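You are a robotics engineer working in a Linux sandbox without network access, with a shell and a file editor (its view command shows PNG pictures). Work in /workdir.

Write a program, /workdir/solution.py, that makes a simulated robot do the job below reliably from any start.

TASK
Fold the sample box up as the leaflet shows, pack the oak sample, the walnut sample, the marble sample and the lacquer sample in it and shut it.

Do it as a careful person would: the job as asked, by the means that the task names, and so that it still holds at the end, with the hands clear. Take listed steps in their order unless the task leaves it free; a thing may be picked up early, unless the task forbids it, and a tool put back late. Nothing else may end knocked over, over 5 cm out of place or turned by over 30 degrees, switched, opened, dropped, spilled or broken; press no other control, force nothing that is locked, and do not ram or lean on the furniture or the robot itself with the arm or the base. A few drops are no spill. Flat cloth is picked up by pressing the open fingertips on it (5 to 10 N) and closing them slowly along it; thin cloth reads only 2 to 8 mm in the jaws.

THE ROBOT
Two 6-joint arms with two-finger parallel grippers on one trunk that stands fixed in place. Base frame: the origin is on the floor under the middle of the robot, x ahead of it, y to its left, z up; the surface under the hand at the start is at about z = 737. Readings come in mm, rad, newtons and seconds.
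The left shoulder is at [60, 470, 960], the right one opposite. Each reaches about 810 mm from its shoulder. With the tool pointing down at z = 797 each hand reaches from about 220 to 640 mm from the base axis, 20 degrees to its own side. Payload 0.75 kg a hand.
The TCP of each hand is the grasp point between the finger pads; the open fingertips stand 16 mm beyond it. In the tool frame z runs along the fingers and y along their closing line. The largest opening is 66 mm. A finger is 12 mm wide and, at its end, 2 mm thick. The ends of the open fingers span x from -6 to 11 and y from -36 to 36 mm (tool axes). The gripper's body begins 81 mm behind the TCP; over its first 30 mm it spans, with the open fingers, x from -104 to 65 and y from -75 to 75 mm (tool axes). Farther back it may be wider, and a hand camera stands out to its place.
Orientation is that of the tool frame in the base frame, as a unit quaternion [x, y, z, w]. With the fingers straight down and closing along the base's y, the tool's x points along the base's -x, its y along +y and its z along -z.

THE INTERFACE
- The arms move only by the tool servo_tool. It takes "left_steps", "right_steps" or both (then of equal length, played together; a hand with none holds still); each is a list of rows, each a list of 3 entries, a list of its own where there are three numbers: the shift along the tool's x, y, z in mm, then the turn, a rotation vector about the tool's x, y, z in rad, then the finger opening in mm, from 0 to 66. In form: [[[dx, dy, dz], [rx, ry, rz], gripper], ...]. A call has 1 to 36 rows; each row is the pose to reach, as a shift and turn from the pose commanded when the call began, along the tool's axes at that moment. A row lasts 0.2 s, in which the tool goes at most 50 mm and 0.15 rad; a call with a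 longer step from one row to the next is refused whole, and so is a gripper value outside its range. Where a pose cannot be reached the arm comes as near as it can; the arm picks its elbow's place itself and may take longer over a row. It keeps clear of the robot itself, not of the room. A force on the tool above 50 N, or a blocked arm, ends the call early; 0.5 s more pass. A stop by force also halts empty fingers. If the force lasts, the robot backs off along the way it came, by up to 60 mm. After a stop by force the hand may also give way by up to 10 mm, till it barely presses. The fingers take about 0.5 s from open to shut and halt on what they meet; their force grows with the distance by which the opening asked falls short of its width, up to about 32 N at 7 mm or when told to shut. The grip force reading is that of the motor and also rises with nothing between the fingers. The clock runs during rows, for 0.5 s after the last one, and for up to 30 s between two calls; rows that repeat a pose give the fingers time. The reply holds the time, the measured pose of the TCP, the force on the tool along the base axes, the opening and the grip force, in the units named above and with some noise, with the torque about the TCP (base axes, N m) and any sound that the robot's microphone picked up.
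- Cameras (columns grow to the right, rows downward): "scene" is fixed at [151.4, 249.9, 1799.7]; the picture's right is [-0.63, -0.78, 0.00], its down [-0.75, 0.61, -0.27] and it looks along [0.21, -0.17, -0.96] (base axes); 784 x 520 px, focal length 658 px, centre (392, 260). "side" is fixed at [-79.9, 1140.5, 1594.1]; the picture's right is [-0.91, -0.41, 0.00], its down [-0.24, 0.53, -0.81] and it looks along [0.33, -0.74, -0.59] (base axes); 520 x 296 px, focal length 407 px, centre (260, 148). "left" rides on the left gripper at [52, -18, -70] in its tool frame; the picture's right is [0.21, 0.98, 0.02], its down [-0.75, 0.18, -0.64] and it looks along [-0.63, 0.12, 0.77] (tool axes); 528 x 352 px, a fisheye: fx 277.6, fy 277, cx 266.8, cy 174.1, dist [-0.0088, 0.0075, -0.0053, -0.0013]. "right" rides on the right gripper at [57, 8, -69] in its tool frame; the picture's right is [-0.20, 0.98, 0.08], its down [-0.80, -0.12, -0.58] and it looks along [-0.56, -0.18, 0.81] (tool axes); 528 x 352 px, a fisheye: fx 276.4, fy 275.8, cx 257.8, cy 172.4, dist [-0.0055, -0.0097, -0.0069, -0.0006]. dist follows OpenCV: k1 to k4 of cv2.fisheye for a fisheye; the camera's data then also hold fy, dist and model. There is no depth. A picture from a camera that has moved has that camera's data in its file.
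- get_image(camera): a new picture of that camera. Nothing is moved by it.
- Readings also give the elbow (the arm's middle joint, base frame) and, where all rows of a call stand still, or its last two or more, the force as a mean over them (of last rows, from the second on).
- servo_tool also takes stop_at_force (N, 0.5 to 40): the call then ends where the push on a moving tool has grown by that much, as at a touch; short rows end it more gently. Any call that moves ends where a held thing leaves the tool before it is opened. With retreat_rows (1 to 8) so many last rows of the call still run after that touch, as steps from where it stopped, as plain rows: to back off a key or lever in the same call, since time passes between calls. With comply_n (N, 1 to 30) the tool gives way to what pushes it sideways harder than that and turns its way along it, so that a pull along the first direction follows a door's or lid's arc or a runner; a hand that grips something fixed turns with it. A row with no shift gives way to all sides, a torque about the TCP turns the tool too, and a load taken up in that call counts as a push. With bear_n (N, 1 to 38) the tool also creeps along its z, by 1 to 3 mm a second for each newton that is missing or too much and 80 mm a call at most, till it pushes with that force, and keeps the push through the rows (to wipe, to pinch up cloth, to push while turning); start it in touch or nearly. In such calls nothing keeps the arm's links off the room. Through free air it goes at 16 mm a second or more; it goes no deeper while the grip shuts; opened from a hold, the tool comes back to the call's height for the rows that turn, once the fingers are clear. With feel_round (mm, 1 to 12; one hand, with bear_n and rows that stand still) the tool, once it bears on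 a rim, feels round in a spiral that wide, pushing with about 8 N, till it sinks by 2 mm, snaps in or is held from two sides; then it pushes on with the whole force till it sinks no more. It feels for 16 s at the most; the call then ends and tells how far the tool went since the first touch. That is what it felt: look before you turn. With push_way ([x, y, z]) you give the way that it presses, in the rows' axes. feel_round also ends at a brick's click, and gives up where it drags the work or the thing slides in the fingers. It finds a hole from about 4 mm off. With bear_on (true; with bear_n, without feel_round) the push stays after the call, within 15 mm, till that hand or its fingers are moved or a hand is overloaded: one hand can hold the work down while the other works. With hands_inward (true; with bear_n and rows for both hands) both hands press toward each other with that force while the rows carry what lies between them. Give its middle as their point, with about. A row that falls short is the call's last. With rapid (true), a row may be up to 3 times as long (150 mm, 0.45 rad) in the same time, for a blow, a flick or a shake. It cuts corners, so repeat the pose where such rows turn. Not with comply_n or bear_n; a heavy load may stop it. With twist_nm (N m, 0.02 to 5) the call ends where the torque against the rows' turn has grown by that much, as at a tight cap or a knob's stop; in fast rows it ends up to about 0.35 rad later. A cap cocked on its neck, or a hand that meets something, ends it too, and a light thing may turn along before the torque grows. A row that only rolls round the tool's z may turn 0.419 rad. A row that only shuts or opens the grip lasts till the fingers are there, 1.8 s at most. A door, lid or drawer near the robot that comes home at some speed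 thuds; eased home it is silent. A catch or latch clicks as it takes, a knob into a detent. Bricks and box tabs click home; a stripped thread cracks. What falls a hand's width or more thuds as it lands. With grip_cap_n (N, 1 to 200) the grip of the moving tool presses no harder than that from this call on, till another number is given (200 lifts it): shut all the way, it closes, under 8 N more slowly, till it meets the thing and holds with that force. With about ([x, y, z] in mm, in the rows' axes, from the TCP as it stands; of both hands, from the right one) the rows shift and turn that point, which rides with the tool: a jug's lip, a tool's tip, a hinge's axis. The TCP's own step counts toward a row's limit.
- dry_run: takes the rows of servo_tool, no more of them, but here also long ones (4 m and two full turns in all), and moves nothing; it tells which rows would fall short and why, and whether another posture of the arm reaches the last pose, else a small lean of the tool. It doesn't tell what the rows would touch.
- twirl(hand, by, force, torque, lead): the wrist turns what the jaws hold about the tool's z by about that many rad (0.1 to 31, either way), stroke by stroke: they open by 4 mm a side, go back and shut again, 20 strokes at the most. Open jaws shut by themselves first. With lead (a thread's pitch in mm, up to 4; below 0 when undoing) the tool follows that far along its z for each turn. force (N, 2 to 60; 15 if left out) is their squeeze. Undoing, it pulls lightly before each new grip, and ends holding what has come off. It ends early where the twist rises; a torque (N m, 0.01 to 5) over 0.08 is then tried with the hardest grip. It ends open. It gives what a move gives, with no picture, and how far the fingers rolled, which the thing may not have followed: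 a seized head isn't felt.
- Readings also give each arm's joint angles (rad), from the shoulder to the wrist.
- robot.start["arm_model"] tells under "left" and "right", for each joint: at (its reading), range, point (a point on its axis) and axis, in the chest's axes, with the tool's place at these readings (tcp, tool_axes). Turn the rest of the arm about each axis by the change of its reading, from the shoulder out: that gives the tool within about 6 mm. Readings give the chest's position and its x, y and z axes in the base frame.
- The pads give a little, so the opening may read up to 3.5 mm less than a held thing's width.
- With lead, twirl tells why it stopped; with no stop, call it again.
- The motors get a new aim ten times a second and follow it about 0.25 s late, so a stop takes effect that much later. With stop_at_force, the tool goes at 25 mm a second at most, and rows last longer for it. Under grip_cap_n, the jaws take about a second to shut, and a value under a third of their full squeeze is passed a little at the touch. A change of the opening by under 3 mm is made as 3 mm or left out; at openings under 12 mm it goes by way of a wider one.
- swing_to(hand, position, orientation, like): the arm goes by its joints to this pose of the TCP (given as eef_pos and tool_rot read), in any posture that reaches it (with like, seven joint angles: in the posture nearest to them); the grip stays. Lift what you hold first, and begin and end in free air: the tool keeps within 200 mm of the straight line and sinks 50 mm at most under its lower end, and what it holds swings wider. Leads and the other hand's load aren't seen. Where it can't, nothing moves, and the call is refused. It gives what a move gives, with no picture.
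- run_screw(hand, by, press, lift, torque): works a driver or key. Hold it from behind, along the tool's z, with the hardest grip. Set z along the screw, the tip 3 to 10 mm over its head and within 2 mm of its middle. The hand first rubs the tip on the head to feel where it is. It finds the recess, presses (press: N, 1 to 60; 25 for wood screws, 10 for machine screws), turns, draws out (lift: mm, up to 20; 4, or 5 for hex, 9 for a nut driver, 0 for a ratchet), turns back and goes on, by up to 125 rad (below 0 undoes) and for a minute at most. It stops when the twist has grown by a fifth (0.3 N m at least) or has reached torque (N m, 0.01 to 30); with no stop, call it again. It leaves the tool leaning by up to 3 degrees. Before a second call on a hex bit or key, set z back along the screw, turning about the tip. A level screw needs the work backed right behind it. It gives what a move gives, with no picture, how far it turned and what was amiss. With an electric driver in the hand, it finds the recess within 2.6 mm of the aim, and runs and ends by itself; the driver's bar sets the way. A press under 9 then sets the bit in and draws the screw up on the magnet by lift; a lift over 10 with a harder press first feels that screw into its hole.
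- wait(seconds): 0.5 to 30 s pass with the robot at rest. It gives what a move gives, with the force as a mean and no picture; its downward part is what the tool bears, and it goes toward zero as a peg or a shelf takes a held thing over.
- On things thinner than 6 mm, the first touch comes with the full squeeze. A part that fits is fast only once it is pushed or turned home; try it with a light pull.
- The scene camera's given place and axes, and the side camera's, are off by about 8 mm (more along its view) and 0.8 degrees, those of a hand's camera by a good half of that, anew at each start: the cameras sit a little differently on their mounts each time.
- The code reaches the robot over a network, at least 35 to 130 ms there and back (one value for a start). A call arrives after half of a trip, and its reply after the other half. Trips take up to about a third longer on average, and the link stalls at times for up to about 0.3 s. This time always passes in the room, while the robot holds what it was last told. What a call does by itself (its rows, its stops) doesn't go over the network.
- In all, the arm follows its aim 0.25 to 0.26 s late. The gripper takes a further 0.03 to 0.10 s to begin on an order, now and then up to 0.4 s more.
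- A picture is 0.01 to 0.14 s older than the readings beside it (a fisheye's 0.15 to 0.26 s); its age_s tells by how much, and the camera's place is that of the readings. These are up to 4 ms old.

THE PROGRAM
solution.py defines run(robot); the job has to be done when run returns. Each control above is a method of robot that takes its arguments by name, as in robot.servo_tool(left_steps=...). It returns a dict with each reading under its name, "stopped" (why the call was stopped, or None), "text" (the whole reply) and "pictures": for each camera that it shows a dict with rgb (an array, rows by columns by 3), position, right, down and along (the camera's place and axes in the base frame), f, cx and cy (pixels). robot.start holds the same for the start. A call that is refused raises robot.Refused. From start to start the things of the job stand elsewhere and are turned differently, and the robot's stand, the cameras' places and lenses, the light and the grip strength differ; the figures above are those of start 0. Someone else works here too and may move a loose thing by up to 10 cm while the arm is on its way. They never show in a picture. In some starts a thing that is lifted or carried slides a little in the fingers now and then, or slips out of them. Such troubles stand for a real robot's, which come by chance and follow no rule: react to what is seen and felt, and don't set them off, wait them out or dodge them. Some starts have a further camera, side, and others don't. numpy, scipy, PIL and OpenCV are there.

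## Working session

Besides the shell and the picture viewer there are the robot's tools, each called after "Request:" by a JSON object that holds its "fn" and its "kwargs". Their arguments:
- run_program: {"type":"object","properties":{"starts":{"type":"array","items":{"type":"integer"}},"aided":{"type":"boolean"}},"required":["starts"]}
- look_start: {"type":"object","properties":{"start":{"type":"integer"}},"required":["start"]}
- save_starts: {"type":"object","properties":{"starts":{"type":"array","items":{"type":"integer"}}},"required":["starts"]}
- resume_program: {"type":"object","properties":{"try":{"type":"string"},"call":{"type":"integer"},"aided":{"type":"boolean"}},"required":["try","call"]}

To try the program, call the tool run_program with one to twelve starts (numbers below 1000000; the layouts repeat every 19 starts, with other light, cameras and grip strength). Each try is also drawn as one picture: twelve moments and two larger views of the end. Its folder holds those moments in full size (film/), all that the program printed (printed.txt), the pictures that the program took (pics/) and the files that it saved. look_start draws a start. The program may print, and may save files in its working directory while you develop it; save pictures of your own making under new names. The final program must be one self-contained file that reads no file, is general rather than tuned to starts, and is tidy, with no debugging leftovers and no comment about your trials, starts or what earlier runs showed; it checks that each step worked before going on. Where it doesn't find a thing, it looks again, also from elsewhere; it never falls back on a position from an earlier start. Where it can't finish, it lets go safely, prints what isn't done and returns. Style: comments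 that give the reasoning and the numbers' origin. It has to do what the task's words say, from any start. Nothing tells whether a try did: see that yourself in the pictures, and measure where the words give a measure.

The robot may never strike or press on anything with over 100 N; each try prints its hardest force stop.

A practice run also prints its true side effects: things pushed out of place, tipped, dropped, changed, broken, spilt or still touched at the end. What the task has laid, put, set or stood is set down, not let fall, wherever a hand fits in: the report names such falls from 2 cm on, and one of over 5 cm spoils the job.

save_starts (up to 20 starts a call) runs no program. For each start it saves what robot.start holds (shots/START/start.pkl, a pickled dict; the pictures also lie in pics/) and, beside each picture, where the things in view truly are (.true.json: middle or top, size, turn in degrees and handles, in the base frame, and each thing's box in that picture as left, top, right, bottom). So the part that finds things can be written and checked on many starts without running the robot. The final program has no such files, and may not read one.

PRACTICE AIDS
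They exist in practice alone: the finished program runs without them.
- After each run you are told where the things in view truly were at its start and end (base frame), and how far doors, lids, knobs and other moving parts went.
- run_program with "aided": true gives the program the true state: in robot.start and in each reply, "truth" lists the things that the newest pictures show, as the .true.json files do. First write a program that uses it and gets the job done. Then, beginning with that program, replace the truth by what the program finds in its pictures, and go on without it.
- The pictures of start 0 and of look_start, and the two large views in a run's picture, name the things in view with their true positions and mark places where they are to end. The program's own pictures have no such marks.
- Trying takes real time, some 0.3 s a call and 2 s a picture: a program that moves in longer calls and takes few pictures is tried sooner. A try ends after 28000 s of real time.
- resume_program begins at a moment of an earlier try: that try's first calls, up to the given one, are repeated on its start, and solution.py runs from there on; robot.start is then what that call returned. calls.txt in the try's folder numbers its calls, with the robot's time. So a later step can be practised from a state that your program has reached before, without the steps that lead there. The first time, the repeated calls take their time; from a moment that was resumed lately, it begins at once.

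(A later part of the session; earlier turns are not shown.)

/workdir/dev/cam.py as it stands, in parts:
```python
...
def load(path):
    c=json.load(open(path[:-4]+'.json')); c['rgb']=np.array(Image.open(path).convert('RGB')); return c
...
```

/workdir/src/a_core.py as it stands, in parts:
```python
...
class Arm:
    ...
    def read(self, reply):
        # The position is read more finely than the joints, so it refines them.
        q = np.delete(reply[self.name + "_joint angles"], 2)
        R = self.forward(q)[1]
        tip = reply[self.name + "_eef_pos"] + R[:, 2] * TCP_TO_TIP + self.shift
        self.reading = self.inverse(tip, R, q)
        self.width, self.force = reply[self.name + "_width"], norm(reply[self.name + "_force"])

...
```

```bash
cd /workdir && sed -n 1,504p src/a_core.py
```

```text
"""Fold the sample box, pack the four samples in it and shut it.

The blank lies loose and its creases spring back, so it is first slid to where both
arms reach it: one hand holds it down while the other bends a panel past its place.
The hand cameras are calibrated on the flat blank, and after every step a hinged
model of the blank is fitted to their pictures to see what the step achieved.

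Lengths are in mm, forces in N, joint angles in rad and all other angles in degrees.
The box frame has its origin on the table under the middle of the box's floor, with
y toward the lid and z up.
"""
import re
from collections import namedtuple
from functools import lru_cache
from itertools import product

import cv2
import numpy as np
from scipy import ndimage
from scipy.optimize import linear_sum_assignment
from scipy.spatial.distance import cdist
from scipy.spatial.transform import Rotation


class Setback(Exception):
    """A step did not go as planned; it may be tried again after a new look."""


class GiveUp(Exception):
    """The job cannot be finished."""


# ---------------------------------------------------------------- geometry

UP = np.array([0.0, 0.0, 1.0])

# A pose of a hand: the point midway between its fingertips, its axes, its opening.
Pose = namedtuple("Pose", "p R width")


def vec(*values):
    return np.array(values, float)


def norm(v):
    return np.linalg.norm(v, axis=-1)


def cos_sin(angle):
    return vec(np.cos(np.radians(angle)), np.sin(np.radians(angle)))


def level(angle):
    """The horizontal unit vector with that bearing."""
    return vec(*cos_sin(angle), 0)


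def bearing(v):
    return np.degrees(np.arctan2(v[1], v[0]))


def wrap(angle):
    return (angle + 180) % 360 - 180


def about(axis, radians):
    """Rotation about the coordinate axis 0, 1 or 2."""
    j, k = (axis + 1) % 3, (axis + 2) % 3
    R = np.eye(3)
    R[j, j] = R[k, k] = np.cos(radians)
    R[k, j] = np.sin(radians)
    R[j, k] = -R[k, j]
    return R


def rot_x(angle):
    return about(0, np.radians(angle))


def rot_y(angle):
    return about(1, np.radians(angle))


def rot_z(angle):
    return about(2, np.radians(angle))


def from_rotvec(v):
    return cv2.Rodrigues(np.asarray(v, float))[0]


def to_rotvec(R):
    return Rotation.from_matrix(R).as_rotvec()


def tipped(toward, angle):
    """Rotation that tips the vertical over by `angle` toward a bearing."""
    return rot_z(toward) @ rot_y(angle) @ rot_z(-toward)


def hand_axes(closing, lean=0, tilt=0, flip=1):
    """Axes of a hand that points down and closes along the bearing `closing`.

    `tilt` tips the hand's body away from that bearing, `lean` tips it sideways
    (both fingertips stay level), and `flip` = -1 turns it half round.
    """
    down = np.array([[0, flip, 0], [flip, 0, 0], [0, 0, -1.0]])
    return rot_z(closing) @ rot_y(-tilt) @ rot_x(-lean) @ down


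def shifted(pose, shift):
    return pose._replace(p=pose.p + shift)


def swung(pose, pivot, R):
    return Pose(pivot + R @ (pose.p - pivot), R @ pose.R, pose.width)


def opened(pose, width):
    return pose._replace(width=width)


def between(start, poses, step, turn):
    """The poses with others filled in, at most `step` mm and `turn` rad apart."""
    filled = []
    for end in poses:
        swing = to_rotvec(start.R.T @ end.R)
        count = int(np.ceil(max(norm(end.p - start.p) / step, norm(swing) / turn, 1)))
        for part in np.arange(1, count + 1) / count:
            filled.append(Pose(start.p + (end.p - start.p) * part,
                               start.R @ from_rotvec(swing * part), end.width))
        start = end
    return filled


# ---------------------------------------------------------------- one arm

# Link lengths, the kink of the upper arm and the joint ranges, from the arm model.
UPPER_ARM, FOREARM, WRIST_TO_TIP, KINK = 305.85, 300.0, 215.7, 0.19595
JOINT_LOW = vec(-3.054, -1.815, 0.035, -3.054, -1.8326, -3.054)
JOINT_HIGH = vec(3.054, 1.2217, 3.107, 3.054, 2.199, 3.054)
TCP_TO_TIP, OPEN = 16.0, 66.0
# How the soft joints lag their command, identified from commands and readings:
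# stiffness (N m/rad), sag per N m of gravity, and the dead band of friction (rad).
STIFFNESS = vec(200, 300, 400, 75, 100, 30)
SAG = vec(0, -0.0028, -0.0018, -0.0135, -0.0026, 0)
DEAD_BAND = vec(0.0027, 0.0095, 0.0072, 0.0018, 0.0033, 0.004)
DEAD_BAND_PER_LOAD = vec(0, 0.00125, 0, 0, 0, 0)
# Balls that cover the hand, measured in pictures of it: tool x, tool y (a finger's
# from its pad), height above the fingertips, radius.
FINGER_BALLS = [(0, 2, 5, 6), (0, 5, 20, 12), (0, 10, 45, 19), (0, 12, 75, 26)]
BODY_BALLS = ([(0, y, 107, 27) for y in (-54, -20, 20, 54)]
              + [(0, 0, height, 40) for height in (145, 185, 216)]
              + [(58, 0, 97, 25), (-55, 0, 135, 33), (-80, 0, 135, 33)])


class Arm:
    """Kinematics of one arm, and what has to be commanded to get it somewhere.

    `q` are true joint angles: the readings plus the calibrated `offset`.
    """

    def __init__(self, name, reply):
        self.name = name
        self.side = 1 if name == "left" else -1
        self.signs = vec(-self.side, 1, 1, -self.side, 1, -self.side)
        self.shoulder = vec(60, 470 * self.side, reply["chest position"][2])
        # Calibration: joint offsets, shift of the shoulder, error of the camera mount.
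        self.offset, self.shift, self.mount = np.zeros(6), np.zeros(3), np.zeros(6)
        self.push = np.zeros(3)  # force that the fingertips are to exert
        self.read(reply)
        self.start_over(min(self.width, OPEN))

    def read(self, reply):
        # The position is read more finely than the joints, so it refines them.
        q = np.delete(reply[self.name + "_joint angles"], 2)
        R = self.forward(q)[1]
        tip = reply[self.name + "_eef_pos"] + R[:, 2] * TCP_TO_TIP + self.shift
        self.reading = self.inverse(tip, R, q)
        self.width, self.force = reply[self.name + "_width"], norm(reply[self.name + "_force"])

    @property
    def q(self):
        return self.reading + self.offset

    @property
    def pose(self):
        return Pose(*self.forward(self.q), self.width)

    def stopped(self):
        """After a stop the robot commands the place where the arm is, sag included."""
        self.command = self.reading + self.lead(self.q, 0)
        self.command_known = False

    def start_over(self, width):
        """Take the place where the arm is as its goal."""
        self.stopped()
        self.goal_q, self.goal = self.q, opened(self.pose, width)
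        self.heading, self.trim = np.zeros(6), np.zeros(6)

    def chain(self, q):
        """Shoulder, elbow, wrist, the tool's axes and the six joint axes."""
        a = q * self.signs
        waist = about(2, a[0])
        fore = waist @ about(1, a[1] + a[2] - np.pi / 2)
        rolled = fore @ about(0, a[3])
        R = (rolled @ about(1, a[4]) @ about(0, a[5]))[:, ::-1] * [-1, 1, 1]
        shoulder = self.shoulder + self.shift
        elbow = shoulder + waist @ about(1, a[1] + KINK)[:, 2] * UPPER_ARM
        axes = vec(waist[:, 2], waist[:, 1], waist[:, 1], fore[:, 0], rolled[:, 1], R[:, 2])
        return shoulder, elbow, elbow + fore[:, 0] * FOREARM, R, axes * self.signs[:, None]

    def forward(self, q):
        wrist, R = self.chain(q)[2:4]
        return wrist + R[:, 2] * WRIST_TO_TIP, R

    def inverse(self, p, R, near):
        """Joint angles for a pose: of the two wrist postures, the one nearer `near`."""
        wrist = p - R[:, 2] * WRIST_TO_TIP - self.shoulder - self.shift
        a, b = UPPER_ARM, FOREARM
        span = np.clip(norm(wrist), 20, a + b - 1e-3)
        upper = (np.arctan2(norm(wrist[:2]), wrist[2])
                 - np.arccos((a * a + span * span - b * b) / (2 * a * span)))
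        bend = np.pi - np.arccos((a * a + b * b - span * span) / (2 * a * b))
        waist = np.arctan2(wrist[1], wrist[0])
        fore = about(2, waist) @ about(1, upper + bend - np.pi / 2)
        M = fore.T @ (R * [-1, 1, 1])[:, ::-1]
        postures = []
        for k in (1, -1):
            q = self.signs * vec(waist, upper - KINK, bend + KINK,
                                 np.arctan2(k * M[1, 0], -k * M[2, 0]),
                                 k * np.arccos(np.clip(M[0, 0], -1, 1)),
                                 np.arctan2(k * M[0, 1], k * M[0, 2]))
            postures.append(near + (q - near + np.pi) % (2 * np.pi) - np.pi)
        return min(postures, key=lambda q: abs(q - near).sum())

    def posture(self, pose):
        """Joint angles for a pose, with the forearm not rolled much past a quarter turn."""
        q = self.inverse(pose.p, pose.R, vec(0.8, 0.8, 1, 0, 0.3, 0))
        other = q * [1, 1, 1, 1, -1, 1] - np.sign(q) * [0, 0, 0, np.pi, 0, np.pi]
        return min(q, other, key=lambda q: abs(q[3]) + 0.66 * (q[4] < 0))

    def lead(self, q, heading):
        """How far the command must lie ahead of q, for joints going by `heading`."""
        shoulder, elbow, wrist, R, axes = self.chain(q)
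        pivots = vec(shoulder, shoulder, elbow, wrist, wrist, wrist)
        load = np.zeros(6)
        for mass, middle, carriers in ((0.8, 0.3 * shoulder + 0.7 * elbow, 2),
                                       (0.85, 0.3 * elbow + 0.7 * wrist, 3),
                                       (0.9, wrist + R[:, 2] * 90, 5)):
            lever = middle - pivots
            torque = (axes[:, 1] * lever[:, 0] - axes[:, 0] * lever[:, 1]) * mass * 9.81e-3
            load[:carriers] += torque[:carriers]
        return load * SAG + heading * (DEAD_BAND + abs(load) * DEAD_BAND_PER_LOAD)

    def command_for(self, q):
        """The command that brings the joints to q while the tips exert `push`."""
        shoulder, elbow, wrist, R, axes = self.chain(q)
        levers = (wrist + R[:, 2] * WRIST_TO_TIP
                  - vec(shoulder, shoulder, elbow, wrist, wrist, wrist))
        give = np.cross(axes, levers) @ self.push / 1000 / STIFFNESS
        return q - self.offset + self.lead(q, self.heading) + self.trim + give

    def tcp(self, command):
        """The TCP's pose for a command, as the robot itself reckons it."""
        p, R = self.forward(command)
        return p - self.shift - R[:, 2] * TCP_TO_TIP, R

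    def balls(self, q, width):
        """Rows of x, y, z, radius that cover the hand and the forearm."""
        _, elbow, wrist, R, _ = self.chain(q)
        hand = vec(*[(x, k * (width / 2 + y), height, radius)
                     for x, y, height, radius in FINGER_BALLS for k in (1, -1)], *BODY_BALLS)
        hand[:, 2] = WRIST_TO_TIP - hand[:, 2]
        hand[:, :3] = wrist + hand[:, :3] @ R.T
        forearm = np.full((6, 4), 40.0)
        forearm[:, :3] = wrist + np.outer(np.arange(1, 7) / 6, elbow - wrist)
        return np.vstack([hand, forearm])

    def drawn_in(self, pose):
        """The pose, drawn toward the shoulder if the wrist would be out of reach."""
        wrist = pose.p - pose.R[:, 2] * WRIST_TO_TIP - self.shoulder
        reach = np.sqrt(592 ** 2 - wrist[2] ** 2) - 0.15 * max(wrist[2], 0)
        return shifted(pose, -wrist * [1, 1, 0] * max(0, 1 - reach / norm(wrist[:2])))


def gap(balls, others):
    """The least distance between two sets of balls."""
    if not len(balls) or not len(others):
        return np.inf
    return (cdist(balls[:, :3], others[:, :3]) - balls[:, 3:] - others[:, 3]).min()


# ---------------------------------------------------------------- moving both arms

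# The platform that carries the arms overhangs the table: front edge, underside, top.
PLATFORM_X, PLATFORM_LOW, PLATFORM_HIGH = 192.0, 773.0, 833.0
TABLE_Z = 737.0  # as told, to within 10 mm; the calibration finds the true height
NO_BALLS = np.zeros((0, 4))

# A checked way for one arm. `margin` is the room to spare, in mm or their like.
Way = namedtuple("Way", "arm make option poses q balls margin cost")


class Rig:
    """Plans and sends the motions of the two arms."""

    def __init__(self, robot):
        self.robot = robot
        self.left, self.right = self.arms = [Arm(name, robot.start) for name in ("left", "right")]
        self.obstacles = NO_BALLS  # the leaflet's stand
        self.table_z = TABLE_Z
        self.clicks = 0

    def other(self, arm):
        return self.right if arm is self.left else self.left

    def call(self, control, **arguments):
        try:
            reply = getattr(self.robot, control)(**arguments)
        except self.robot.Refused as refusal:
            raise Setback(f"{control} was refused: {refusal}") from None
        if control != "get_image":
            for arm in self.arms:
                arm.read(reply)
        self.clicks += reply["text"].count("click")
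        DEV.reply(control, reply)  # DEV
        return reply

    def wait(self, seconds):
        self.call("wait", seconds=seconds)

    def move(self, arm, poses, step=25, turn=0.1, dwell=0, touching=False, **options):
        """Go through the poses in straight lines, then stay for `dwell` rows.

        In free air, what the arm falls short by is trimmed off its next commands.
        """
        poses = between(arm.goal, poses, step, turn)
        free = not (touching or arm.push.any())
        q, moved_from, rows = arm.goal_q, (arm.q if free else arm.goal_q.copy()), []
        for pose in poses + poses[-1:] * dwell:
            q = arm.inverse(pose.p, pose.R, q)
            if (np.any(q - arm.offset < JOINT_LOW + 0.02) or np.any(q - arm.offset > JOINT_HIGH - 0.02)
                    or norm(arm.forward(q)[0] - pose.p) > 1):
                raise Setback(f"the {arm.name} arm does not reach {pose.p.round()}")
            moving = abs(q - moved_from) > 0.0015
            arm.heading[moving] = np.sign(q - moved_from)[moving]
            moved_from[moving] = q[moving]
            rows.append((arm.command_for(q), float(np.clip(pose.width, 0, OPEN))))
        arm.goal_q, arm.goal = q, poses[-1]
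        before = arm.q
        self.send(arm, rows, 42 if free else 12, options)
        DEV.moved(arm, free)  # DEV
        if free:
            # A joint that has stayed stuck beyond its goal tells nothing.
            tells = (abs(arm.q - before) > 0.002) | ((q - arm.q) * arm.heading > 0)
            arm.trim += 0.6 * tells * np.clip(q - arm.q, -0.01, 0.01)

    def send(self, arm, rows, longest, options):
        """Send joint commands as servo rows, each within the limits for a row."""
        while rows:
            split, last = [], arm.command
            for command, width in rows:
                (p0, R0), (p1, R1) = arm.tcp(last), arm.tcp(command)
                count = int(np.ceil(max(norm(p1 - p0) / longest, norm(to_rotvec(R0.T @ R1)) / 0.135,
                                        abs(command - last).max() / 0.16, 1) - 1e-3))
                split += [(last + (command - last) * k / count, width) for k in range(1, count + 1)]
                last = command
            p0, R0 = arm.tcp(arm.command)
            steps = []
            for command, width in split[:36]:
                p, R = arm.tcp(command)
                steps.append([(R0.T @ (p - p0)).tolist(), to_rotvec(R0.T @ R).tolist(), width])
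            reply = self.call("servo_tool", **{arm.name + "_steps": steps}, **options)
            arm.command, rows = command, split[36:]
            other = self.other(arm)
            if "held thing left" in reply["text"]:
                # Card that slides in the jaws ends a call too; callers check the opening.
                # A stop resets both hands' commands, so the other has to take up its push anew.
                arm.stopped()
                other.stopped()
                if other.push.any():
                    self.move(other, [other.goal])
                row = re.search(r"in row (\d+)", reply["text"])
                rows = split[(int(row.group(1)) if row else len(steps)) - 1:]
            elif reply["stopped"] or "out of reach" in reply["text"]:
                arm.start_over(width)
                other.stopped()
                raise Setback(f"the {arm.name} arm was stopped: {reply['stopped'] or 'out of reach'}")

    def settle(self, arm):
        """In free air, close in on the goal until it is met to about a millimetre."""
        for _ in range(3):
            if norm(arm.pose.p - arm.goal.p) > 1.2:
                self.move(arm, [arm.goal])

    def insist(self, arm, along=None):
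        """Against springy card the arm gives by about 2 mm a newton: push to make that up.

        With `along`, only what is missing in that direction counts.
        """
        for _ in range(2):
            short = arm.goal.p - arm.pose.p
            if along is not None:
                short = along * (along @ short)
            if norm(short) > 1.2:
                arm.push = arm.push + np.clip(0.7 * short, -4, 4)
                self.move(arm, [arm.goal])

    def bear_down(self, arm):
        """Press as hard as is safe: till the reading, which stops a call at 50 N, is near 38 N."""
        for _ in range(4):
            arm.push = arm.push - UP * np.clip(0.8 * (38 - arm.force), -5, 18)
            self.move(arm, [arm.goal])

    def pin_command(self, arm):
        """Rows count from the last command, which only swing_to sets outright."""
        if not arm.command_known:
            arm.trim[:] = 0
            command = arm.command_for(arm.goal_q)
            p, R = arm.tcp(command)
            self.call("swing_to", hand=arm.name, position=p.tolist(),
                      orientation=Rotation.from_matrix(R).as_quat().tolist(),
                      like=np.insert(command, 2, 0).tolist())
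            arm.command, arm.command_known = command, True

    def room(self, balls):
        """Distance of balls from platform and obstacles, and but for fingers from the table."""
        x, _, z, radius = balls.T
        beyond = np.maximum([x - PLATFORM_X, np.maximum(z - PLATFORM_HIGH, PLATFORM_LOW - z)], 0)
        return min((np.hypot(*beyond) - radius).min(), gap(balls, self.obstacles),
                   (z - radius)[radius > 20].min() - self.table_z)

    def ways(self, arm, make, options, cost=lambda *option: 0, avoid=NO_BALLS):
        """The options for which the arm can go through the poses `make(*option)`."""
        found = []
        for option in options:
            poses = make(*option)
            q = first = arm.posture(poses[0])
            margin, balls = np.inf, []
            for pose in poses:
                last, q = q, arm.inverse(pose.p, pose.R, q)
                # Keep off the joints' ends, the stretched elbow and the straight wrist.
                margin = min(margin, 200 * (min(*(q - JOINT_LOW), *(JOINT_HIGH - q)) - 0.05),
                             200 * (q[2] - 0.4), 200 * (q[4] * np.sign(first[4]) - 0.15),
                             40 * (1.2 - abs(q[3] - last[3])))
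                if margin < 0:
                    break
                balls.append(arm.balls(q, pose.width))
            else:
                balls = np.vstack(balls)
                # The balls are up to 10 mm larger than what they cover.
                margin = min(margin, self.room(balls) + 10, gap(balls, avoid) + 3)
                if margin > 0:
                    found.append(Way(arm, make, option, poses, first, balls, margin, cost(*option)))
        return found

    def clearance(self, way):
        """The way's margin, with the other arm where it now is."""
        other = self.other(way.arm)
        return min(way.margin, gap(way.balls, other.balls(other.q, other.width)) + 10)

    @staticmethod
    def merit(way, margin):
        """Room counts up to 25 mm; beyond, what is cheap and needs little turning wins."""
        return min(margin, 25) - way.cost - 0.5 * abs(way.q - way.arm.goal_q)[3:].sum()

    def best(self, ways, purpose):
        if not ways:
            raise Setback(f"no hand reaches to {purpose}")
        way = max(ways, key=lambda way: self.merit(way, self.clearance(way)))
        DEV.log("plan", purpose, way.arm.name, way.option, round(way.margin), round(self.clearance(way)))  # DEV
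        return way

    def travel(self, arm, pose, near, avoid):
        """Go to a pose by the joints, as directly as the things to `avoid` allow."""
        self.pin_command(arm)
        other = self.other(arm)
        avoid = np.vstack([avoid, other.balls(other.q, other.width)])
        end = arm.inverse(pose.p, pose.R, near)
        lowest = min(arm.goal.p[2], pose.p[2])

        def raised(pose, q, rise, aside):
            pose = arm.drawn_in(shifted(pose, vec(0, aside * arm.side, rise)))
            return arm.inverse(pose.p, pose.R, q)

        routes = []
        for rise, aside in ((0, 0), (50, 0), (120, 0), (50, 100), (150, 150)):
            knots = [arm.goal_q, end]
            if rise:
                knots[1:1] = [raised(arm.goal, arm.goal_q, rise, aside), raised(pose, end, rise, aside)]
            route = np.vstack([np.linspace(a, b, int(abs(b - a).max() / 0.09) + 2)[1:]
                               for a, b in zip(knots, knots[1:])])
            poses = [Pose(*arm.forward(q), pose.width) for q in route]
            balls = np.vstack([arm.balls(q, max(pose.width, arm.width)) for q in route])
            dip = lowest - min(step.p[2] for step in poses)
            routes.append((min(self.room(balls), gap(balls, avoid), 25 - dip, 15) - 0.02 * rise, poses))
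            if routes[-1][0] > 11:
                break
        room, poses = max(routes, key=lambda route: route[0])
        if room < 5: DEV.log("tight travel", arm.name, [round(r[0]) for r in routes])  # DEV
        if room < -15:
            raise Setback(f"the {arm.name} arm finds no free way")
        self.move(arm, poses, step=40, turn=0.13, dwell=1)
```

```bash
cd /workdir && grep -n "class Blank" -A 95 src/b_vision.py | head -150; grep -n "PANELS = " -B8 -A 32 src/b_vision.py
```

```text
184:class Blank:
185-    """Where the blank lies and how far each crease is folded."""
186-
187-    def __init__(self, place, yaw, angles=()):
188-        self.place, self.yaw = np.array(place, float), yaw
189-        self.angle = {**dict.fromkeys(PANELS, 0.0), **dict(angles)}
190-
191-    def folded(self, angles):
192-        """A copy with some creases at other angles."""
193-        return Blank(self.place, self.yaw, {**self.angle, **angles})
194-
195-    def slid(self, shift, turn, pivot):
196-        """A copy that has turned about a point of the box frame while that has shifted."""
197-        return Blank(self.to_base(pivot + rot_z(turn / 2) @ shift - rot_z(turn) @ pivot), self.yaw + turn, self.angle)
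198-
199-    def to_base(self, points):
200-        return np.asarray(points, float) @ rot_z(self.yaw).T + self.place
201-
202-    def to_box(self, points):
203-        return (points - self.place) @ rot_z(self.yaw)
204-
205-    def frames(self):
206-        """For each panel the turn and shift from the flat blank to the base frame."""
207-        frames = {None: (rot_z(self.yaw), self.place)}
208-        for name, panel in PANELS.items():
209-            R, shift = frames[panel.parent]
210-            if self.angle[name]:
211-                fold = tipped(panel.outward, -self.angle[name])
212-                crease = vec(*cos_sin(panel.outward) * panel.crease, CARD / 2)
213-                R, shift = R @ fold, shift + R @ (crease - fold @ crease)
214-            frames[name] = R, shift
215-        return frames
216-
217-    def rim(self):
218-        """The panels' rim points, their outward normals and the normals of their faces."""
219-        frames = self.frames()
220-        R, shift = (np.array([frames[name][k] for name in PANELS])[RIM_OWNER] for k in (0, 1))
221-        return (np.einsum("nij,nj->ni", R, RIM) + shift,
222-                np.einsum("nij,nj->ni", R, RIM_NORMAL), R[:, :, 2])
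223-
224-    def height(self, panel):
225-        return self.rim()[0][RIM_OWNER == list(PANELS).index(panel), 2].max() - self.place[2]
226-
227-    def balls(self):
228-        """Small balls along the edges and across the faces of what stands off the table."""
229-        rim = self.rim()[0]
230-        lid = rim[RIM_OWNER == list(PANELS).index("lid")]
231-        points = np.vstack([rim[::2], (lid[::6] + lid.mean(axis=0)) / 2])
232-        points = points[points[:, 2] > self.place[2] + 10]
233-        return np.column_stack([points, np.full(len(points), CARD / 2)])
234-
235-    def touch(self, point, closing, lean=0, tilt=0, flip=1, width=OPEN, finger=0):
236-        """The pose that puts a fingertip's lower corner at a point of the box frame.
237-
238-        `finger` is 1 for the one on the side of the bearing `closing`, -1 for the
239-        other and 0 for the middle between them.
240-        """
241-        R = hand_axes(closing, lean, tilt, flip)
242-        corner = vec(-6 * np.sign(round(R[2, 0], 2)), finger * flip * width / 2, 0)
243-        return Pose(self.to_base(point - R @ corner), rot_z(self.yaw) @ R, width)
244-
245-    def pinch(self, panel, point, coming_from, lean, flip, width):
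246-        """The pose of jaws round a panel; point and bearing are those in the flat blank."""
247-        R, shift = self.frames()[panel]
248-        return Pose(R @ vec(*point, CARD / 2) + shift, R @ hand_axes(coming_from, lean, -90, flip), width)
249-
250-
251-def filled(outlines, shape):
252-    """Mask of the panels, given their rim points' places in a picture or a map."""
253-    mask = np.zeros(shape, np.uint8)
254-    corners = np.round(np.clip(outlines, -3000, 3000) * 8).astype(np.int32)
255-    for index in range(len(PANELS)):
256-        cv2.fillPoly(mask, [corners[RIM_OWNER == index]], 1, shift=3)
257-    return mask
258-
259-
260-# Rim points found in a picture: which ones, on which face, where, the edge's normal
261-# there, and how many points were due to be found.
262-Edges = namedtuple("Edges", "index face uv normal due")
263-
264-
265-def find_edges(view, blank, search):
266-    """Steps from card to table within `search` pixels of the model's silhouette."""
267-    points, outward, faces = blank.rim()
268-    uv = view.project(points)
269-    along = view.project(points + np.cross(faces, outward)) - uv
270-    normal = along[:, ::-1] * [1, -1] / (norm(along)[:, None] + 1e-9)
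271-    normal *= np.sign(((view.project(points + outward) - uv) * normal).sum(1))[:, None]
272-    # Of the card's two faces, the one that lies farther out makes the silhouette.
273-    to_face = view.project(points + faces * CARD / 2) - uv
274-    face = np.sign((to_face * normal).sum(1))[:, None]
275-    covered = filled(uv, view.light.shape).astype(np.float32)
276-    uv = uv + face * to_face
277-
278-    def across(steps):
279-        return uv[:, None] + normal[:, None] * np.asarray(steps)[:, None]
169-        for a, b in zip(corners, np.roll(corners, -1, axis=0)):
170-            for point in np.linspace(a, b, int(norm(b - a) / 5) + 1, endpoint=False):
171-                points.append(point)
172-                normals.append(np.cross(b - a, UP) / norm(b - a) * (norm(point - a) > 0))
173-                owners.append(index)
174-    return np.array(points), np.array(normals), np.array(owners)
175-
176-
177:PANELS = cut_panels()
178-SIDES = "left side", "right side"
179-RIM, RIM_NORMAL, RIM_OWNER = rim_points()
180-# The rim is a cut edge where no other panel lies close beyond it.
181-RIM_CUT = cdist(RIM + 1e3 * RIM_NORMAL, RIM - 1e3 * RIM_NORMAL).min(axis=1) > 6
182-
183-
184-class Blank:
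185-    """Where the blank lies and how far each crease is folded."""
186-
187-    def __init__(self, place, yaw, angles=()):
188-        self.place, self.yaw = np.array(place, float), yaw
189-        self.angle = {**dict.fromkeys(PANELS, 0.0), **dict(angles)}
190-
191-    def folded(self, angles):
192-        """A copy with some creases at other angles."""
193-        return Blank(self.place, self.yaw, {**self.angle, **angles})
194-
195-    def slid(self, shift, turn, pivot):
196-        """A copy that has turned about a point of the box frame while that has shifted."""
197-        return Blank(self.to_base(pivot + rot_z(turn / 2) @ shift - rot_z(turn) @ pivot), self.yaw + turn, self.angle)
198-
199-    def to_base(self, points):
200-        return np.asarray(points, float) @ rot_z(self.yaw).T + self.place
201-
202-    def to_box(self, points):
203-        return (points - self.place) @ rot_z(self.yaw)
204-
205-    def frames(self):
206-        """For each panel the turn and shift from the flat blank to the base frame."""
207-        frames = {None: (rot_z(self.yaw), self.place)}
208-        for name, panel in PANELS.items():
209-            R, shift = frames[panel.parent]
```

```bash
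cd /workdir && cat src/f_pack.py src/g_run.py
```

```text
# ---------------------------------------------------------------- making room and packing

# Where the box is worked on: first well within the left hand's reach, then within the
# right's (about 590 mm from a shoulder at this height). `borne` are the points of the box
# frame that need the table under them there: where fingers press and where samples lie.
Place = namedtuple("Place", "x y yaw borne")
LEFT_PLACE = Place(406, 70, 0, mirrored([(40, -60), (95, 0), (95, 60), (10, 200)]))
RIGHT_PLACE = Place(392, -35, 0, mirrored([(10, -140), (60, -60), (60, 87), (10, 300)]))
# The middle of the blank's area, and the area's mean distance from there.
DRAG_MIDDLE, DRAG_RADIUS = vec(0, 68, 0), 160


def take_stock(bench):
    """Find the blank, the table, the leaflet's stand and the samples."""
    for arm in bench.rig.arms:
        bench.rest(arm)
    views = [bench.picture()] + [bench.view_from(arm, vec(330, 250 * arm.side, 1170),
                                                 vec(420, 150 * arm.side, TABLE_Z)) for arm in bench.rig.arms]
    for view in views:
        view.learn_colours(WORK_AREA.at_height(TABLE_Z))
    search_blank(views, bench.blank, range(-180, 180, 4))
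    # Views from different heights and rolls tell the joints' errors apart.
    views = bench.survey([(250, 330, 0), (70, 380, -80), (-100, 330, -130),
                          (-280, 380, 0), (-100, 300, 80), (70, 280, 130)])
    scene = bench.picture()
    if place_fixed_camera(scene, bench.blank):
        bench.scene_camera = scene.p, scene.R
        scene.develop()
        views.append(scene)
    bench.table = Table(views, bench.blank)
    bench.rig.obstacles = bench.table.obstacles
    found = spot_samples(views, bench.table, bench.blank, SAMPLE_AREA)
    bench.samples = name_samples(found, list(SAMPLE_COLOURS))
    for name in SAMPLE_COLOURS:
        if name not in bench.samples:
            search_sample(bench, name)


def search_sample(bench, name):
    """Look over the whole table for a sample, with more cameras each time."""
    views = []
    for arm, y in ((None, 0), (bench.rig.right, -300), (bench.rig.right, -50),
                   (bench.rig.left, 100), (bench.rig.left, 400)):
        for idle in bench.rig.arms:
            if idle is not arm:
                bench.rest(idle)
        views.append(bench.view_from(arm, vec(430, y, 1130), vec(430, y, TABLE_Z)) if arm else bench.picture())
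        found = name_samples(spot_samples(views, bench.table, bench.blank, SAMPLE_AREA),
                             [other for other in SAMPLE_COLOURS if other not in bench.packed])
        if name in found:
            bench.samples.update(found)
            return
    raise Setback(f"the {name} sample was not found")


def respot(bench, name, view):
    """Update a sample from a close view; tells how far it lay from where it was thought."""
    old = bench.samples[name].p
    found = spot_samples([view], bench.table, bench.blank, Grid(old[:2] - 75, old[:2] + 76, 1.5))
    found = [sample for sample in found if norm(sample.p - old) < 35]
    if not found:
        DEV.log("respot failed", name, found)  # DEV
        return np.inf
    bench.samples[name] = found[0]
    DEV.sample(name, found[0], old)  # DEV
    return norm(found[0].p - old)


def sight_sample(bench, name):
    """See exactly where a sample lies now, since it may have been moved."""
    for _ in range(2):
        place = bench.samples[name].p
        arm = min(bench.rig.arms, key=lambda arm: norm(arm.shoulder - place))
        bench.release()
        bench.rest(bench.rig.other(arm))
        if respot(bench, name, bench.view_from(arm, place + UP * 230, place)) < np.inf:
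            return
        search_sample(bench, name)
    raise Setback(f"the {name} sample was not recognised from close by")


def working_place(bench, wanted):
    """The blank as near to a wanted place as the table and the leaflet's stand allow."""
    table, z = bench.table, bench.blank.place[2]
    flat = Blank((0, 0, 0), 0).rim()[0]
    borne = np.pad(wanted.borne, [(0, 0), (0, 1)])
    changes = sorted(product(range(-16, 81, 8), range(-24, 161, 8), range(-12, 45, 4)),
                     key=lambda change: norm(vec(*change) * [1.3 if change[0] > 0 else 3, 1, 2.5]))
    for change in changes:
        x, y, yaw = np.add(wanted[:3], change)
        blank = Blank((x, y, z), yaw)
        if (table.read(table.inside, blank.to_base(borne)).min() >= 8
                and table.read(table.from_stand, blank.to_base(flat)).min() >= 25):
            return blank
    raise GiveUp("the table has no room for the blank within reach of both hands")


def distance_map(mask):
    return WORK_AREA.cell * ndimage.distance_transform_edt(mask == 0)


def pushes(bench, goal):
    """Pushes on the blank's edge, those that bring it nearest to `goal` first.

    A thing that drags on the table goes along the push and turns by the push's moment
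    about its middle. Each push is a rim point's index and the blank's places on its way.
    """
    blank, table = bench.blank, bench.table
    rim, outward, _ = blank.rim()
    outline, samples = blank.to_box(rim[::3]), sample_balls(bench.samples.values())
    beside = table.read(distance_map(filled(WORK_AREA.uv(rim), WORK_AREA.shape)), rim + 14 * outward)
    straight = norm(sum(np.roll(outward, k, axis=0) for k in (-1, 0, 1))) > 2.9

    def room(place):
        points = place.to_base(outline)
        return min(table.read(table.from_stand, points).min(), gap(np.pad(points, [(0, 0), (0, 1)]), samples),
                   table.read(table.inside, place.to_base(DRAG_MIDDLE)) - 70)

    def astray(place):
        # The edge toward the robot is the hardest to get at, so x counts most.
        off = (goal.to_base(DRAG_MIDDLE) - place.to_base(DRAG_MIDDLE)) * [2.5, 1, 0]
        return np.hypot(norm(off), np.radians(wrap(goal.yaw - place.yaw)) * DRAG_RADIUS)

    def finger_room(place, index):
        tip = place.to_base(RIM[index] + 8 * RIM_NORMAL[index])
        return min(table.read(table.inside, tip) - 8, tip[0] - PLATFORM_X - 30)

    found, least_room = [], min(room(blank), 6)
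    for index in np.flatnonzero((rim[:, 2] < blank.place[2] + CARD) & straight & (beside > 9))[::3]:
        for slant in (0, 18, -18, 35, -35):  # within what the pad's friction holds
            force = -rot_z(slant) @ RIM_NORMAL[index]
            motion = force + np.cross(RIM[index] - DRAG_MIDDLE, force) * UP / DRAG_RADIUS
            places, step = [blank], motion / norm(motion) * np.clip(astray(blank) / 12, 3, 15)
            while len(places) < 16 and finger_room(blank, index) > 0:
                place = places[-1].slid(step * [1, 1, 0], np.degrees(step[2] / DRAG_RADIUS), DRAG_MIDDLE)
                if astray(place) > astray(places[-1]) or finger_room(place, index) < 0 or room(place) < least_room:
                    break
                places.append(place)
            gain = astray(blank) - astray(places[-1])
            if gain > 2:
                found.append((gain * (1 - abs(slant) / 300), index, places))
    return [entry[1:] for entry in sorted(found, key=lambda entry: -entry[0])]


def push_blank(bench, goal):
    """Push the blank toward `goal` with the pad of a finger that slides on the table.

    Pressing on it would not do: the fingers grip card no better than the table does.
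    Tells whether any useful push was within reach.
    """
    rig = bench.rig
    for index, places in pushes(bench, goal):
        def make(lean, flip):
            def at(place, off, z):
                point = RIM[index] * [1, 1, 0] + RIM_NORMAL[index] * off + UP * z
                return place.touch(point, bearing(RIM_NORMAL[index]), lean, -8, flip, OPEN, 1)

            return [at(places[0], 8, 10), at(places[0], 8, 0), *[at(place, 0, 0) for place in places]]

        ways = [way for arm in rig.arms for way in rig.ways(
            arm, make, product((0, 15, -15, 30, -30, 42, -42), FLIPS), lambda lean, flip: 0.3 * abs(lean),
            bench.things() - [0, 0, 0, 8])]
        if ways:
            way = bench.alone("push the blank", ways)
            bench.reach(way, UP * 60)
            bench.skim(way.arm, way.poses[1:])
            DEV.state(bench, f"pushed {RIM[index][:2].round()} to {places[-1].place[:2].round()} {places[-1].yaw:.0f}", way.arm)  # DEV
            bench.leave(way.arm, UP * 70)
            bench.blank.place, bench.blank.yaw = places[-1].place, places[-1].yaw
            bench.look(way.arm, 70)
            return True
    return False


def slide_box(bench, wanted, leeway):
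    """Bring the box to a working place, unless it is within `leeway` mm of it."""
    blank, goal = bench.blank, working_place(bench, wanted)

    def astray():
        return max(norm(goal.place - blank.place), 3 * abs(wrap(goal.yaw - blank.yaw)))

    for count in range(10):
        if astray() < (8 + count if count else leeway):
            break
        DEV.log("goal", goal.place, goal.yaw)  # DEV
        clear_samples(bench, [blank, goal, working_place(bench, RIGHT_PLACE)])
        if not push_blank(bench, goal):
            break
    if astray() > 30:
        raise Setback("the blank does not get to its place")


def clear_samples(bench, places):
    """Put aside the samples that lie where the blank will pass or the hands will work."""
    grid = WORK_AREA
    rims = [place.folded(bench.blank.angle).rim()[0] for place in places]
    swept = sum(filled(grid.uv(rim), grid.shape) for ends in zip(rims, rims[1:]) for rim in np.linspace(*ends, 12))
    # The hand that rolls the front wall up starts low in front of it.
    front = places[-1].to_base([(x, y, 0) for x, y in mirrored([(30, -300), (45, -180)])])
    cv2.fillConvexPoly(swept, grid.uv(front).astype(np.int32), 1)
    free = distance_map(swept)
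    for name in sorted(bench.samples, key=lambda name: bench.samples[name].p[1]):
        if bench.table.read(free, sample_balls([bench.samples[name]])).min() < 26:
            sight_sample(bench, name)
            bring(bench, name, lambda: spare_places(bench, name, free))


def spare_places(bench, name, free):
    """Places to put a sample down, the handiest first; `free` maps the room there is."""
    table, sample = bench.table, bench.samples[name]
    others = sample_balls([other for other in bench.samples.values() if other is not sample])
    places = []
    for p in WORK_AREA.at_height(table.z)[::2, ::2][((free > 42) & (table.inside > 36)
                                                     & (table.from_stand > 65))[::2, ::2]]:
        to_shoulder = min((arm.shoulder - p for arm in bench.rig.arms), key=norm)[:2]
        if p[0] > PLATFORM_X + 60 and 250 < norm(to_shoulder) < 660:
            # Lengthwise toward the shoulder, a leaning hand can take it from farther off.
            place = sample._replace(p=p, yaw=bearing(to_shoulder) + 90)
            jaws = np.column_stack([sample_points(place, [(-36, 0, 5), (36, 0, 5)]), (12, 12)])
            room = min(gap(np.vstack([sample_balls([place]), jaws]), others),
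                       table.read(free, sample_balls([place])).min() - 24)
            if room > 8:
                places.append((0.1 * norm(p - sample.p) + 0.5 * max(norm(to_shoulder) - 560, 0)
                               + 0.3 * max(p[1], 0) - min(room, 16), place))  # the lid will bar the left
    return [place for _, place in sorted(places, key=lambda entry: entry[0])[:120:4]]


def carry_ways(bench, name, goal):
    """Ways to take a sample by its long sides and to put it down at `goal`."""
    blank, start, walls = bench.blank, bench.samples[name], bench.blank.balls()
    others = [other for other in (*bench.samples.values(), *bench.packed.values()) if other is not start]

    def make(lean, tilt, flip, half_turns):
        def at(p, part, width):
            yaw = start.yaw + part * (wrap(2 * (goal.yaw - start.yaw)) / 2 + 180 * half_turns)
            return Blank(p, yaw).touch(UP * (2 + OPEN / 2 * np.radians(abs(tilt))), 0, lean, tilt, flip, width)

        return [at(start.p + UP * 35, 0, OPEN), at(start.p, 0, OPEN),
                *[at(p, part, start.size[0]) for p, part in zip(places, parts)], at(goal.p, 1, start.size[0] + 6)]

    # It goes straight or else round the raised lid, and is turned on the last stretch.
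    behind = min(blank.to_box(start.p)[1], 330)
    for detour in [[]] + [blank.to_base([(x, behind, 0), (x, 40, 0)]) for x in (-165, 165) if behind > 60]:
        corners = [start.p, *detour, goal.p]
        stretches = [np.linspace(a, b, int(norm(b - a) / 30) + 4) for a, b in zip(corners, corners[1:])]
        places = np.vstack(stretches)
        parts = np.r_[np.zeros(len(places) - len(stretches[-1])), np.linspace(0, 1, len(stretches[-1]))]
        # It is carried low, just over the other samples, and higher only to clear the walls.
        near_wall = cdist(places[:, :2], walls[walls[:, 2] < start.p[2] + 55, :2]).min(axis=1, initial=np.inf) < 70
        places[:, 2] = start.p[2] + np.where(near_wall, 62, 30)
        if gap(np.column_stack([places + UP * 42, np.full(len(places), 45)]), walls) > 0:
            ways = [way for arm in bench.rig.arms for way in bench.rig.ways(
                arm, make, product((0, 12, -12, 24, -24, 36, -36), (0, 10, -10), FLIPS, (0, 1, -1)),
                lambda lean, tilt, flip, half_turns: 0.25 * abs(lean) + 1.5 * abs(tilt) + 2 * abs(half_turns),
                np.vstack([walls, sample_balls(others)]) - [0, 0, 0, 6])]
            if ways:
                return ways
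    return []


def carry(bench, name, goal, ways):
    rig = bench.rig
    way = bench.alone(f"carry the {name} sample", ways)
    arm = way.arm
    bench.reach(way, UP * 30)
    if respot(bench, name, bench.picture(arm)) > 15:
        raise Setback(f"the {name} sample has moved")
    ways = [other for other in carry_ways(bench, name, goal)
            if other.arm is arm and abs(other.q - way.q).max() < 0.5]
    _, down, *carried, put = rig.best(ways, f"take the {name} sample").poses
    rig.move(arm, [shifted(down, UP * 26)], step=15)
    rig.settle(arm)
    rig.move(arm, [down], step=6, dwell=1, touching=True)
    DEV.state(bench, "down", arm)  # DEV
    if arm.pose.p[2] > down.p[2] + 8:
        raise Setback(f"a finger came down on the {name} sample")
    rig.move(arm, [opened(down, 0)], dwell=4, touching=True, grip_cap_n=200)
    put = shifted(put, put.R[:, 0] * ((arm.pose.p - down.p) @ down.R[:, 0]))
    DEV.state(bench, "gripped", arm)  # DEV
    width = arm.width
    if not 38 < width < 56:
        raise Setback(f"the {name} sample was not gripped")
    try:
        for stretch in (carried[:1], carried[1:], carried[-1:], [put]):
            rig.move(arm, [opened(pose, 0) for pose in stretch], step=12, touching=stretch[0] is put)
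            if arm.width < width - 10:
                raise Setback(f"the {name} sample slipped out of the fingers")
    except Setback:
        if arm.width >= width - 10:  # still held, so it goes back to where it lay
            rig.move(arm, [opened(carried[0]._replace(p=vec(*carried[0].p[:2], arm.goal.p[2])), 0),
                           opened(down, 0)], step=12, touching=True)
        raise
    DEV.state(bench, "put", arm)  # DEV
    rig.move(arm, [opened(put, width + 9)], dwell=3, touching=True)
    bench.samples[name] = goal
    bench.leave(arm, UP * 65)
    DEV.sample(name, goal, goal.p)  # DEV


def bring(bench, name, goals):
    """Carry a sample to the first of `goals()` that a hand can; else draw it nearer first."""
    for _ in range(3):
        for goal in goals():
            ways = carry_ways(bench, name, goal)
            if ways:
                return carry(bench, name, goal, ways)
        draw_nearer(bench, name)
        sight_sample(bench, name)
    raise Setback(f"no hand can carry the {name} sample")


def draw_nearer(bench, name):
    """Move a sample to a handier place or, if no hand can grip it, turn it.

    A hand reaches far only if it leans, which it can do along the sample's length. So
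    the sample's near corner is pushed round till its end points at the shoulder.
    """
    rig, sample = bench.rig, bench.samples[name]
    free = distance_map(filled(WORK_AREA.uv(bench.blank.rim()[0]), WORK_AREA.shape))
    for goal in spare_places(bench, name, free):
        ways = carry_ways(bench, name, goal)
        if ways:
            return carry(bench, name, goal, ways)
    arm = min(rig.arms, key=lambda arm: norm(arm.shoulder - sample.p))
    corner = np.sign((arm.shoulder - sample.p) @ rot_z(sample.yaw))

    def make(lean, flip):
        return [Blank(sample.p, sample.yaw).touch(corner * (17, y, z), 90, lean, 0, flip, 0)
                for y, z in ((48, 30), (48, 5), (0, 5))]

    others = sample_balls([other for other in bench.samples.values() if other is not sample])
    way = bench.alone(f"turn the {name} sample", rig.ways(
        arm, make, product((0, 20, -20, 35, -35, 50, -50), FLIPS), lambda lean, flip: 0.2 * abs(lean),
        np.vstack([bench.blank.balls(), others - [0, 0, 0, 8]])))
    bench.reach(way, UP * 30)
    rig.move(arm, way.poses[1:], step=6, touching=True)
    bench.samples[name] = sample._replace(yaw=sample.yaw - 55 * corner[0] * corner[1])
    return bench.leave(arm, UP * 60)


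def pack(bench, name):
    """Put a sample on the box's floor, clear of where the flap and the wings come down."""
    blank = bench.blank
    sight_sample(bench, name)

    def slots():
        places = [blank.to_base((x, y, CARD)) for y in (37, -36) for x in (33, -33)]
        return [bench.samples[name]._replace(p=p, yaw=blank.yaw) for p in places
                if all(norm(p - other.p) > 50 for other in bench.packed.values())]

    bring(bench, name, slots)
    bench.packed[name] = bench.samples.pop(name)
    DEV.before(bench, [bench.view_from(bench.rig.right, blank.to_base((0, -20, 230)), blank.place)])  # DEV


# ---------------------------------------------------------------- the job

def refine_calibration(bench):
    """Add close views of the blank where the hands will work on it."""
    bench.survey([(-130, 220, 0), (0, 300, 70), (200, 230, -60)])


# What to do, where the box has to be for it, and how.
STEPS = [
    ("find the blank and the samples", None, take_stock),
    ("calibrate the hands", LEFT_PLACE, refine_calibration),
    *[(f"fold the {side}", LEFT_PLACE, fold_side, side) for side in SIDES],
    *[(f"fold the {ear}", LEFT_PLACE, fold_ear, ear) for ear in ("right back ear", "left back ear")],
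    ("calibrate the hands again", RIGHT_PLACE, refine_calibration),
    *[(f"fold the {ear}", RIGHT_PLACE, fold_ear, ear) for ear in ("right front ear", "left front ear")],
    ("fold and lock the front wall", RIGHT_PLACE, fold_front),
    ("raise the back wall", RIGHT_PLACE, raise_back_wall),
    ("fold the right wing", RIGHT_PLACE, fold_in_jaws, "right wing", (120, 266), 96, 86),
    ("fold the left wing", RIGHT_PLACE, fold_in_jaws, "left wing", (-120, 266), 96, 86),
    ("fold the flap", RIGHT_PLACE, fold_in_jaws, "flap", (0, 318), 68, 55, 25),
    *[(f"pack the {name} sample", None, pack, name) for name in SAMPLE_COLOURS],
    ("shut the box", None, shut_lid),
]


def attempt(bench, place, step, *arguments):
    """Do a step; after a setback let go, see how the box stands and try again."""
    for tries_left in range(5, -1, -1):
        try:
            if tries_left < 5:
                bench.let_go()
                if bench.table:
                    bench.look(*bench.last_look)
            if place:
                slide_box(bench, place, 25 if tries_left > 3 else 10)
            return step(bench, *arguments)
        except Setback as setback:
            DEV.log("SETBACK", setback)  # DEV
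            if DEV.give_up(setback): raise GiveUp(setback)  # DEV
            if not tries_left:
                raise GiveUp(setback) from None


def run(robot):
    bench = Bench(robot)
    bench = DEV.begin(bench)  # DEV
    for index, (what, *how) in enumerate(STEPS):
        if DEV.step(bench, index, what): continue  # DEV
        try:
            attempt(bench, *how)
        except GiveUp as reason:
            print(f"Could not {what}: {reason}.")
            break  # DEV
            print("Not done:", "; ".join(entry[0] for entry in STEPS[index:]))
            break
    try:
        bench.let_go()
    except Setback as setback:
        print(f"The hands could not be drawn back: {setback}.")
```

```bash
cd /workdir && cat dev/load.py | head -40; cat > tmp/h1.py <<'E'
exec(open('/workdir/dev/load.py').read())
import pickle, zlib
b = thaw_state('runs/094_start4/state_2.pkz') if 'thaw_state' in globals() else None
print([k for k in globals() if not k.startswith('_')][-12:])
E
python3 tmp/h1.py; cat dev/kin.py | head -70
```

```text
import glob,json,pickle,sys,time
for _f in sorted(glob.glob('/workdir/src/*.py')): exec(compile(open(_f).read(),_f,'exec'))
from PIL import Image
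np.set_printoptions(precision=2,suppress=True,linewidth=220)
DEV.f=sys.stdout
class Fake:
    Refused=KeyError
    def __init__(s,n):
        s.start=pickle.load(open(f'/workdir/shots/{n}/start.pkl','rb')); s.T={}
        for f in glob.glob(f'/workdir/shots/{n}/pics/*.true.json'):
            for t in json.load(open(f))['things']: s.T[t['name']]=t
def sheet(ims,cols,out='/workdir/tmp/s.png'):
    ims=list(ims); ims+=[ims[0]*0]*(-len(ims)%cols)
    Image.fromarray(np.vstack([np.hstack(ims[i:i+cols]) for i in range(0,len(ims),cols)])).save(out)
def replay(d):
    rec,T=pickle.load(open(d+'/rec.pkl','rb'))
    class R: start=rec[0]
    rig=Rig(R); V0=[View(p,rig,getattr(rig,k,None)) for k,p in rec[0]['pictures'].items()]; M={v.arm.name:v.on_tool for v in V0 if v.arm}; V=[]
    def home(a): a.reading=a.posture(Pose(vec(290,330*a.side,960),hand_axes(90),66))
    for r in rec[1:]:
        (k,p),=r['pictures'].items(); [home(a) for a in rig.arms]; a=getattr(rig,k,None)
        if a:
            Rt=from_rotvec(to_rotvec(vec(p['right'],p['down'],p['along']).T))@M[k][1].T; a.reading=a.posture(Pose(p['position']-Rt@M[k][0],Rt,66))
        V.append(View(p,rig,a))
    for v in V0: v.learn_colours(WORK_AREA.at_height(737))
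    b=Blank([0,0,737],0); search_blank(V0,b)
    for v in V0+V: v.learn_colours(WORK_AREA.at_height(737),b.to_base(np.mgrid[-80:80:10,-170:300:10,3:4].T[0]))
    return rig,V0,V,T,b
def overlay(v,b,e=None):
    im=v.rgb.copy(); im[v.hidden>0]=im[v.hidden>0]//2+[60,0,0]
    for u in v.project(b.rim()[0]): cv2.circle(im,tuple(np.round(np.clip(u,-999,999)).astype(int).tolist()),0,(255,0,255),-1)
    for u in (e or find_edges(v,b,4)).uv: cv2.circle(im,tuple(np.round(u).astype(int).tolist()),1,(0,255,0),-1)
    return im
def load_look(f):
    st,vs,T,fresh=pickle.loads(zlib.decompress(open(f,'rb').read())); C={}; b=thaw(st,C); views=thaw(vs,C)
    rim,outward,_=b.blank.rim()
    for v in views: v.develop(); v.learn_colours(b.table.bare(b.blank),(rim-10*outward)[None])
    t=T.get('sample box')
    true=t and Blank([*t['centre'][:2],b.blank.place[2]],t['yaw'],{n:T[n]['now'] for n in PANELS if 'now' in T.get(n,{})})
    return b,views,true,fresh
['freeze', 'thaw', 'abbr', 'Dev', 'DEV', 'Image', 'Fake', 'sheet', 'replay', 'overlay', 'load_look', 'b']
"""kinematic dry run: kin.py [-v] state files or layouts"""
exec(open('/workdir/dev/load.py').read())
import io
def send(s,arm,rows,longest,options):
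    arm.command=rows[-1][0]; arm.reading=arm.goal_q-arm.offset; arm.width=rows[-1][1] or 50; DEV.t+=.2*len(rows)+.7; DEV.n+=1; s.clicks=2
Rig.send=send; Rig.pin_command=lambda s,a:None; Rig.wait=lambda s,t:setattr(DEV,'t',DEV.t+t)
Bench.picture=lambda s,a=None:None; Dev.state0=Dev.state; Bench.measure=lambda s,v:None; Bench.survey=lambda s,x:None; Dev.state=Dev.sample=Dev.save=lambda *a:None
Dev.state=lambda s,b,tag,a: s.log(tag) if tag.startswith("pushed") else None
def respot(*a): return 0
def track(*a): return 1
Dev.before=Dev.after=Dev.moved=lambda *a:None
def check_packed(*a): pass
def go(b,tag):
    DEV.f=io.StringIO(); DEV.n=DEV.t=0; t0=time.time(); res='ok'
    for i,(what,place,step,*args) in list(enumerate(STEPS))[1:]:
        DEV.step(b,i,what)
        try: place and slide_box(b,place,25); step(b,*args)
        except (Setback,GiveUp) as e: res=f'FAIL {i} {what}: {e}'; open(f'/workdir/tmp/fail_{tag[-2:]}.pkz','wb').write(zlib.compress(pickle.dumps([freeze(b)]))); break
        if what=='fold the flap': b.blank.angle['back wall']=38
    L=DEV.f.getvalue().splitlines(); print('##',tag,res,f't={DEV.t:.0f} n={DEV.n} cpu={time.time()-t0:.0f}')
    for l in L:
        if '-v' in sys.argv or re.search(PAT,l): print('  ',l)
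PAT=([a[2:] for a in sys.argv if a[:2]=='-g']+['goal|tight|draw'])[0]
for a in sys.argv[1:]:
    if a[0]=='-': continue
    if a.isdigit():
        b=Bench(Fake(int(a))); b.table,b.blank,F=pickle.load(open('/workdir/tmp/tables.pkl','rb'))[int(a)]; b.samples=name_samples(F,list(SAMPLE_COLOURS)); b.rig.obstacles=b.table.obstacles; b.rig.table_z=b.table.z
        for arm in b.rig.arms: b.rest(arm)
    else: b=thaw(pickle.loads(zlib.decompress(open(a,'rb').read()))[0],{})
    go(b,a)
```

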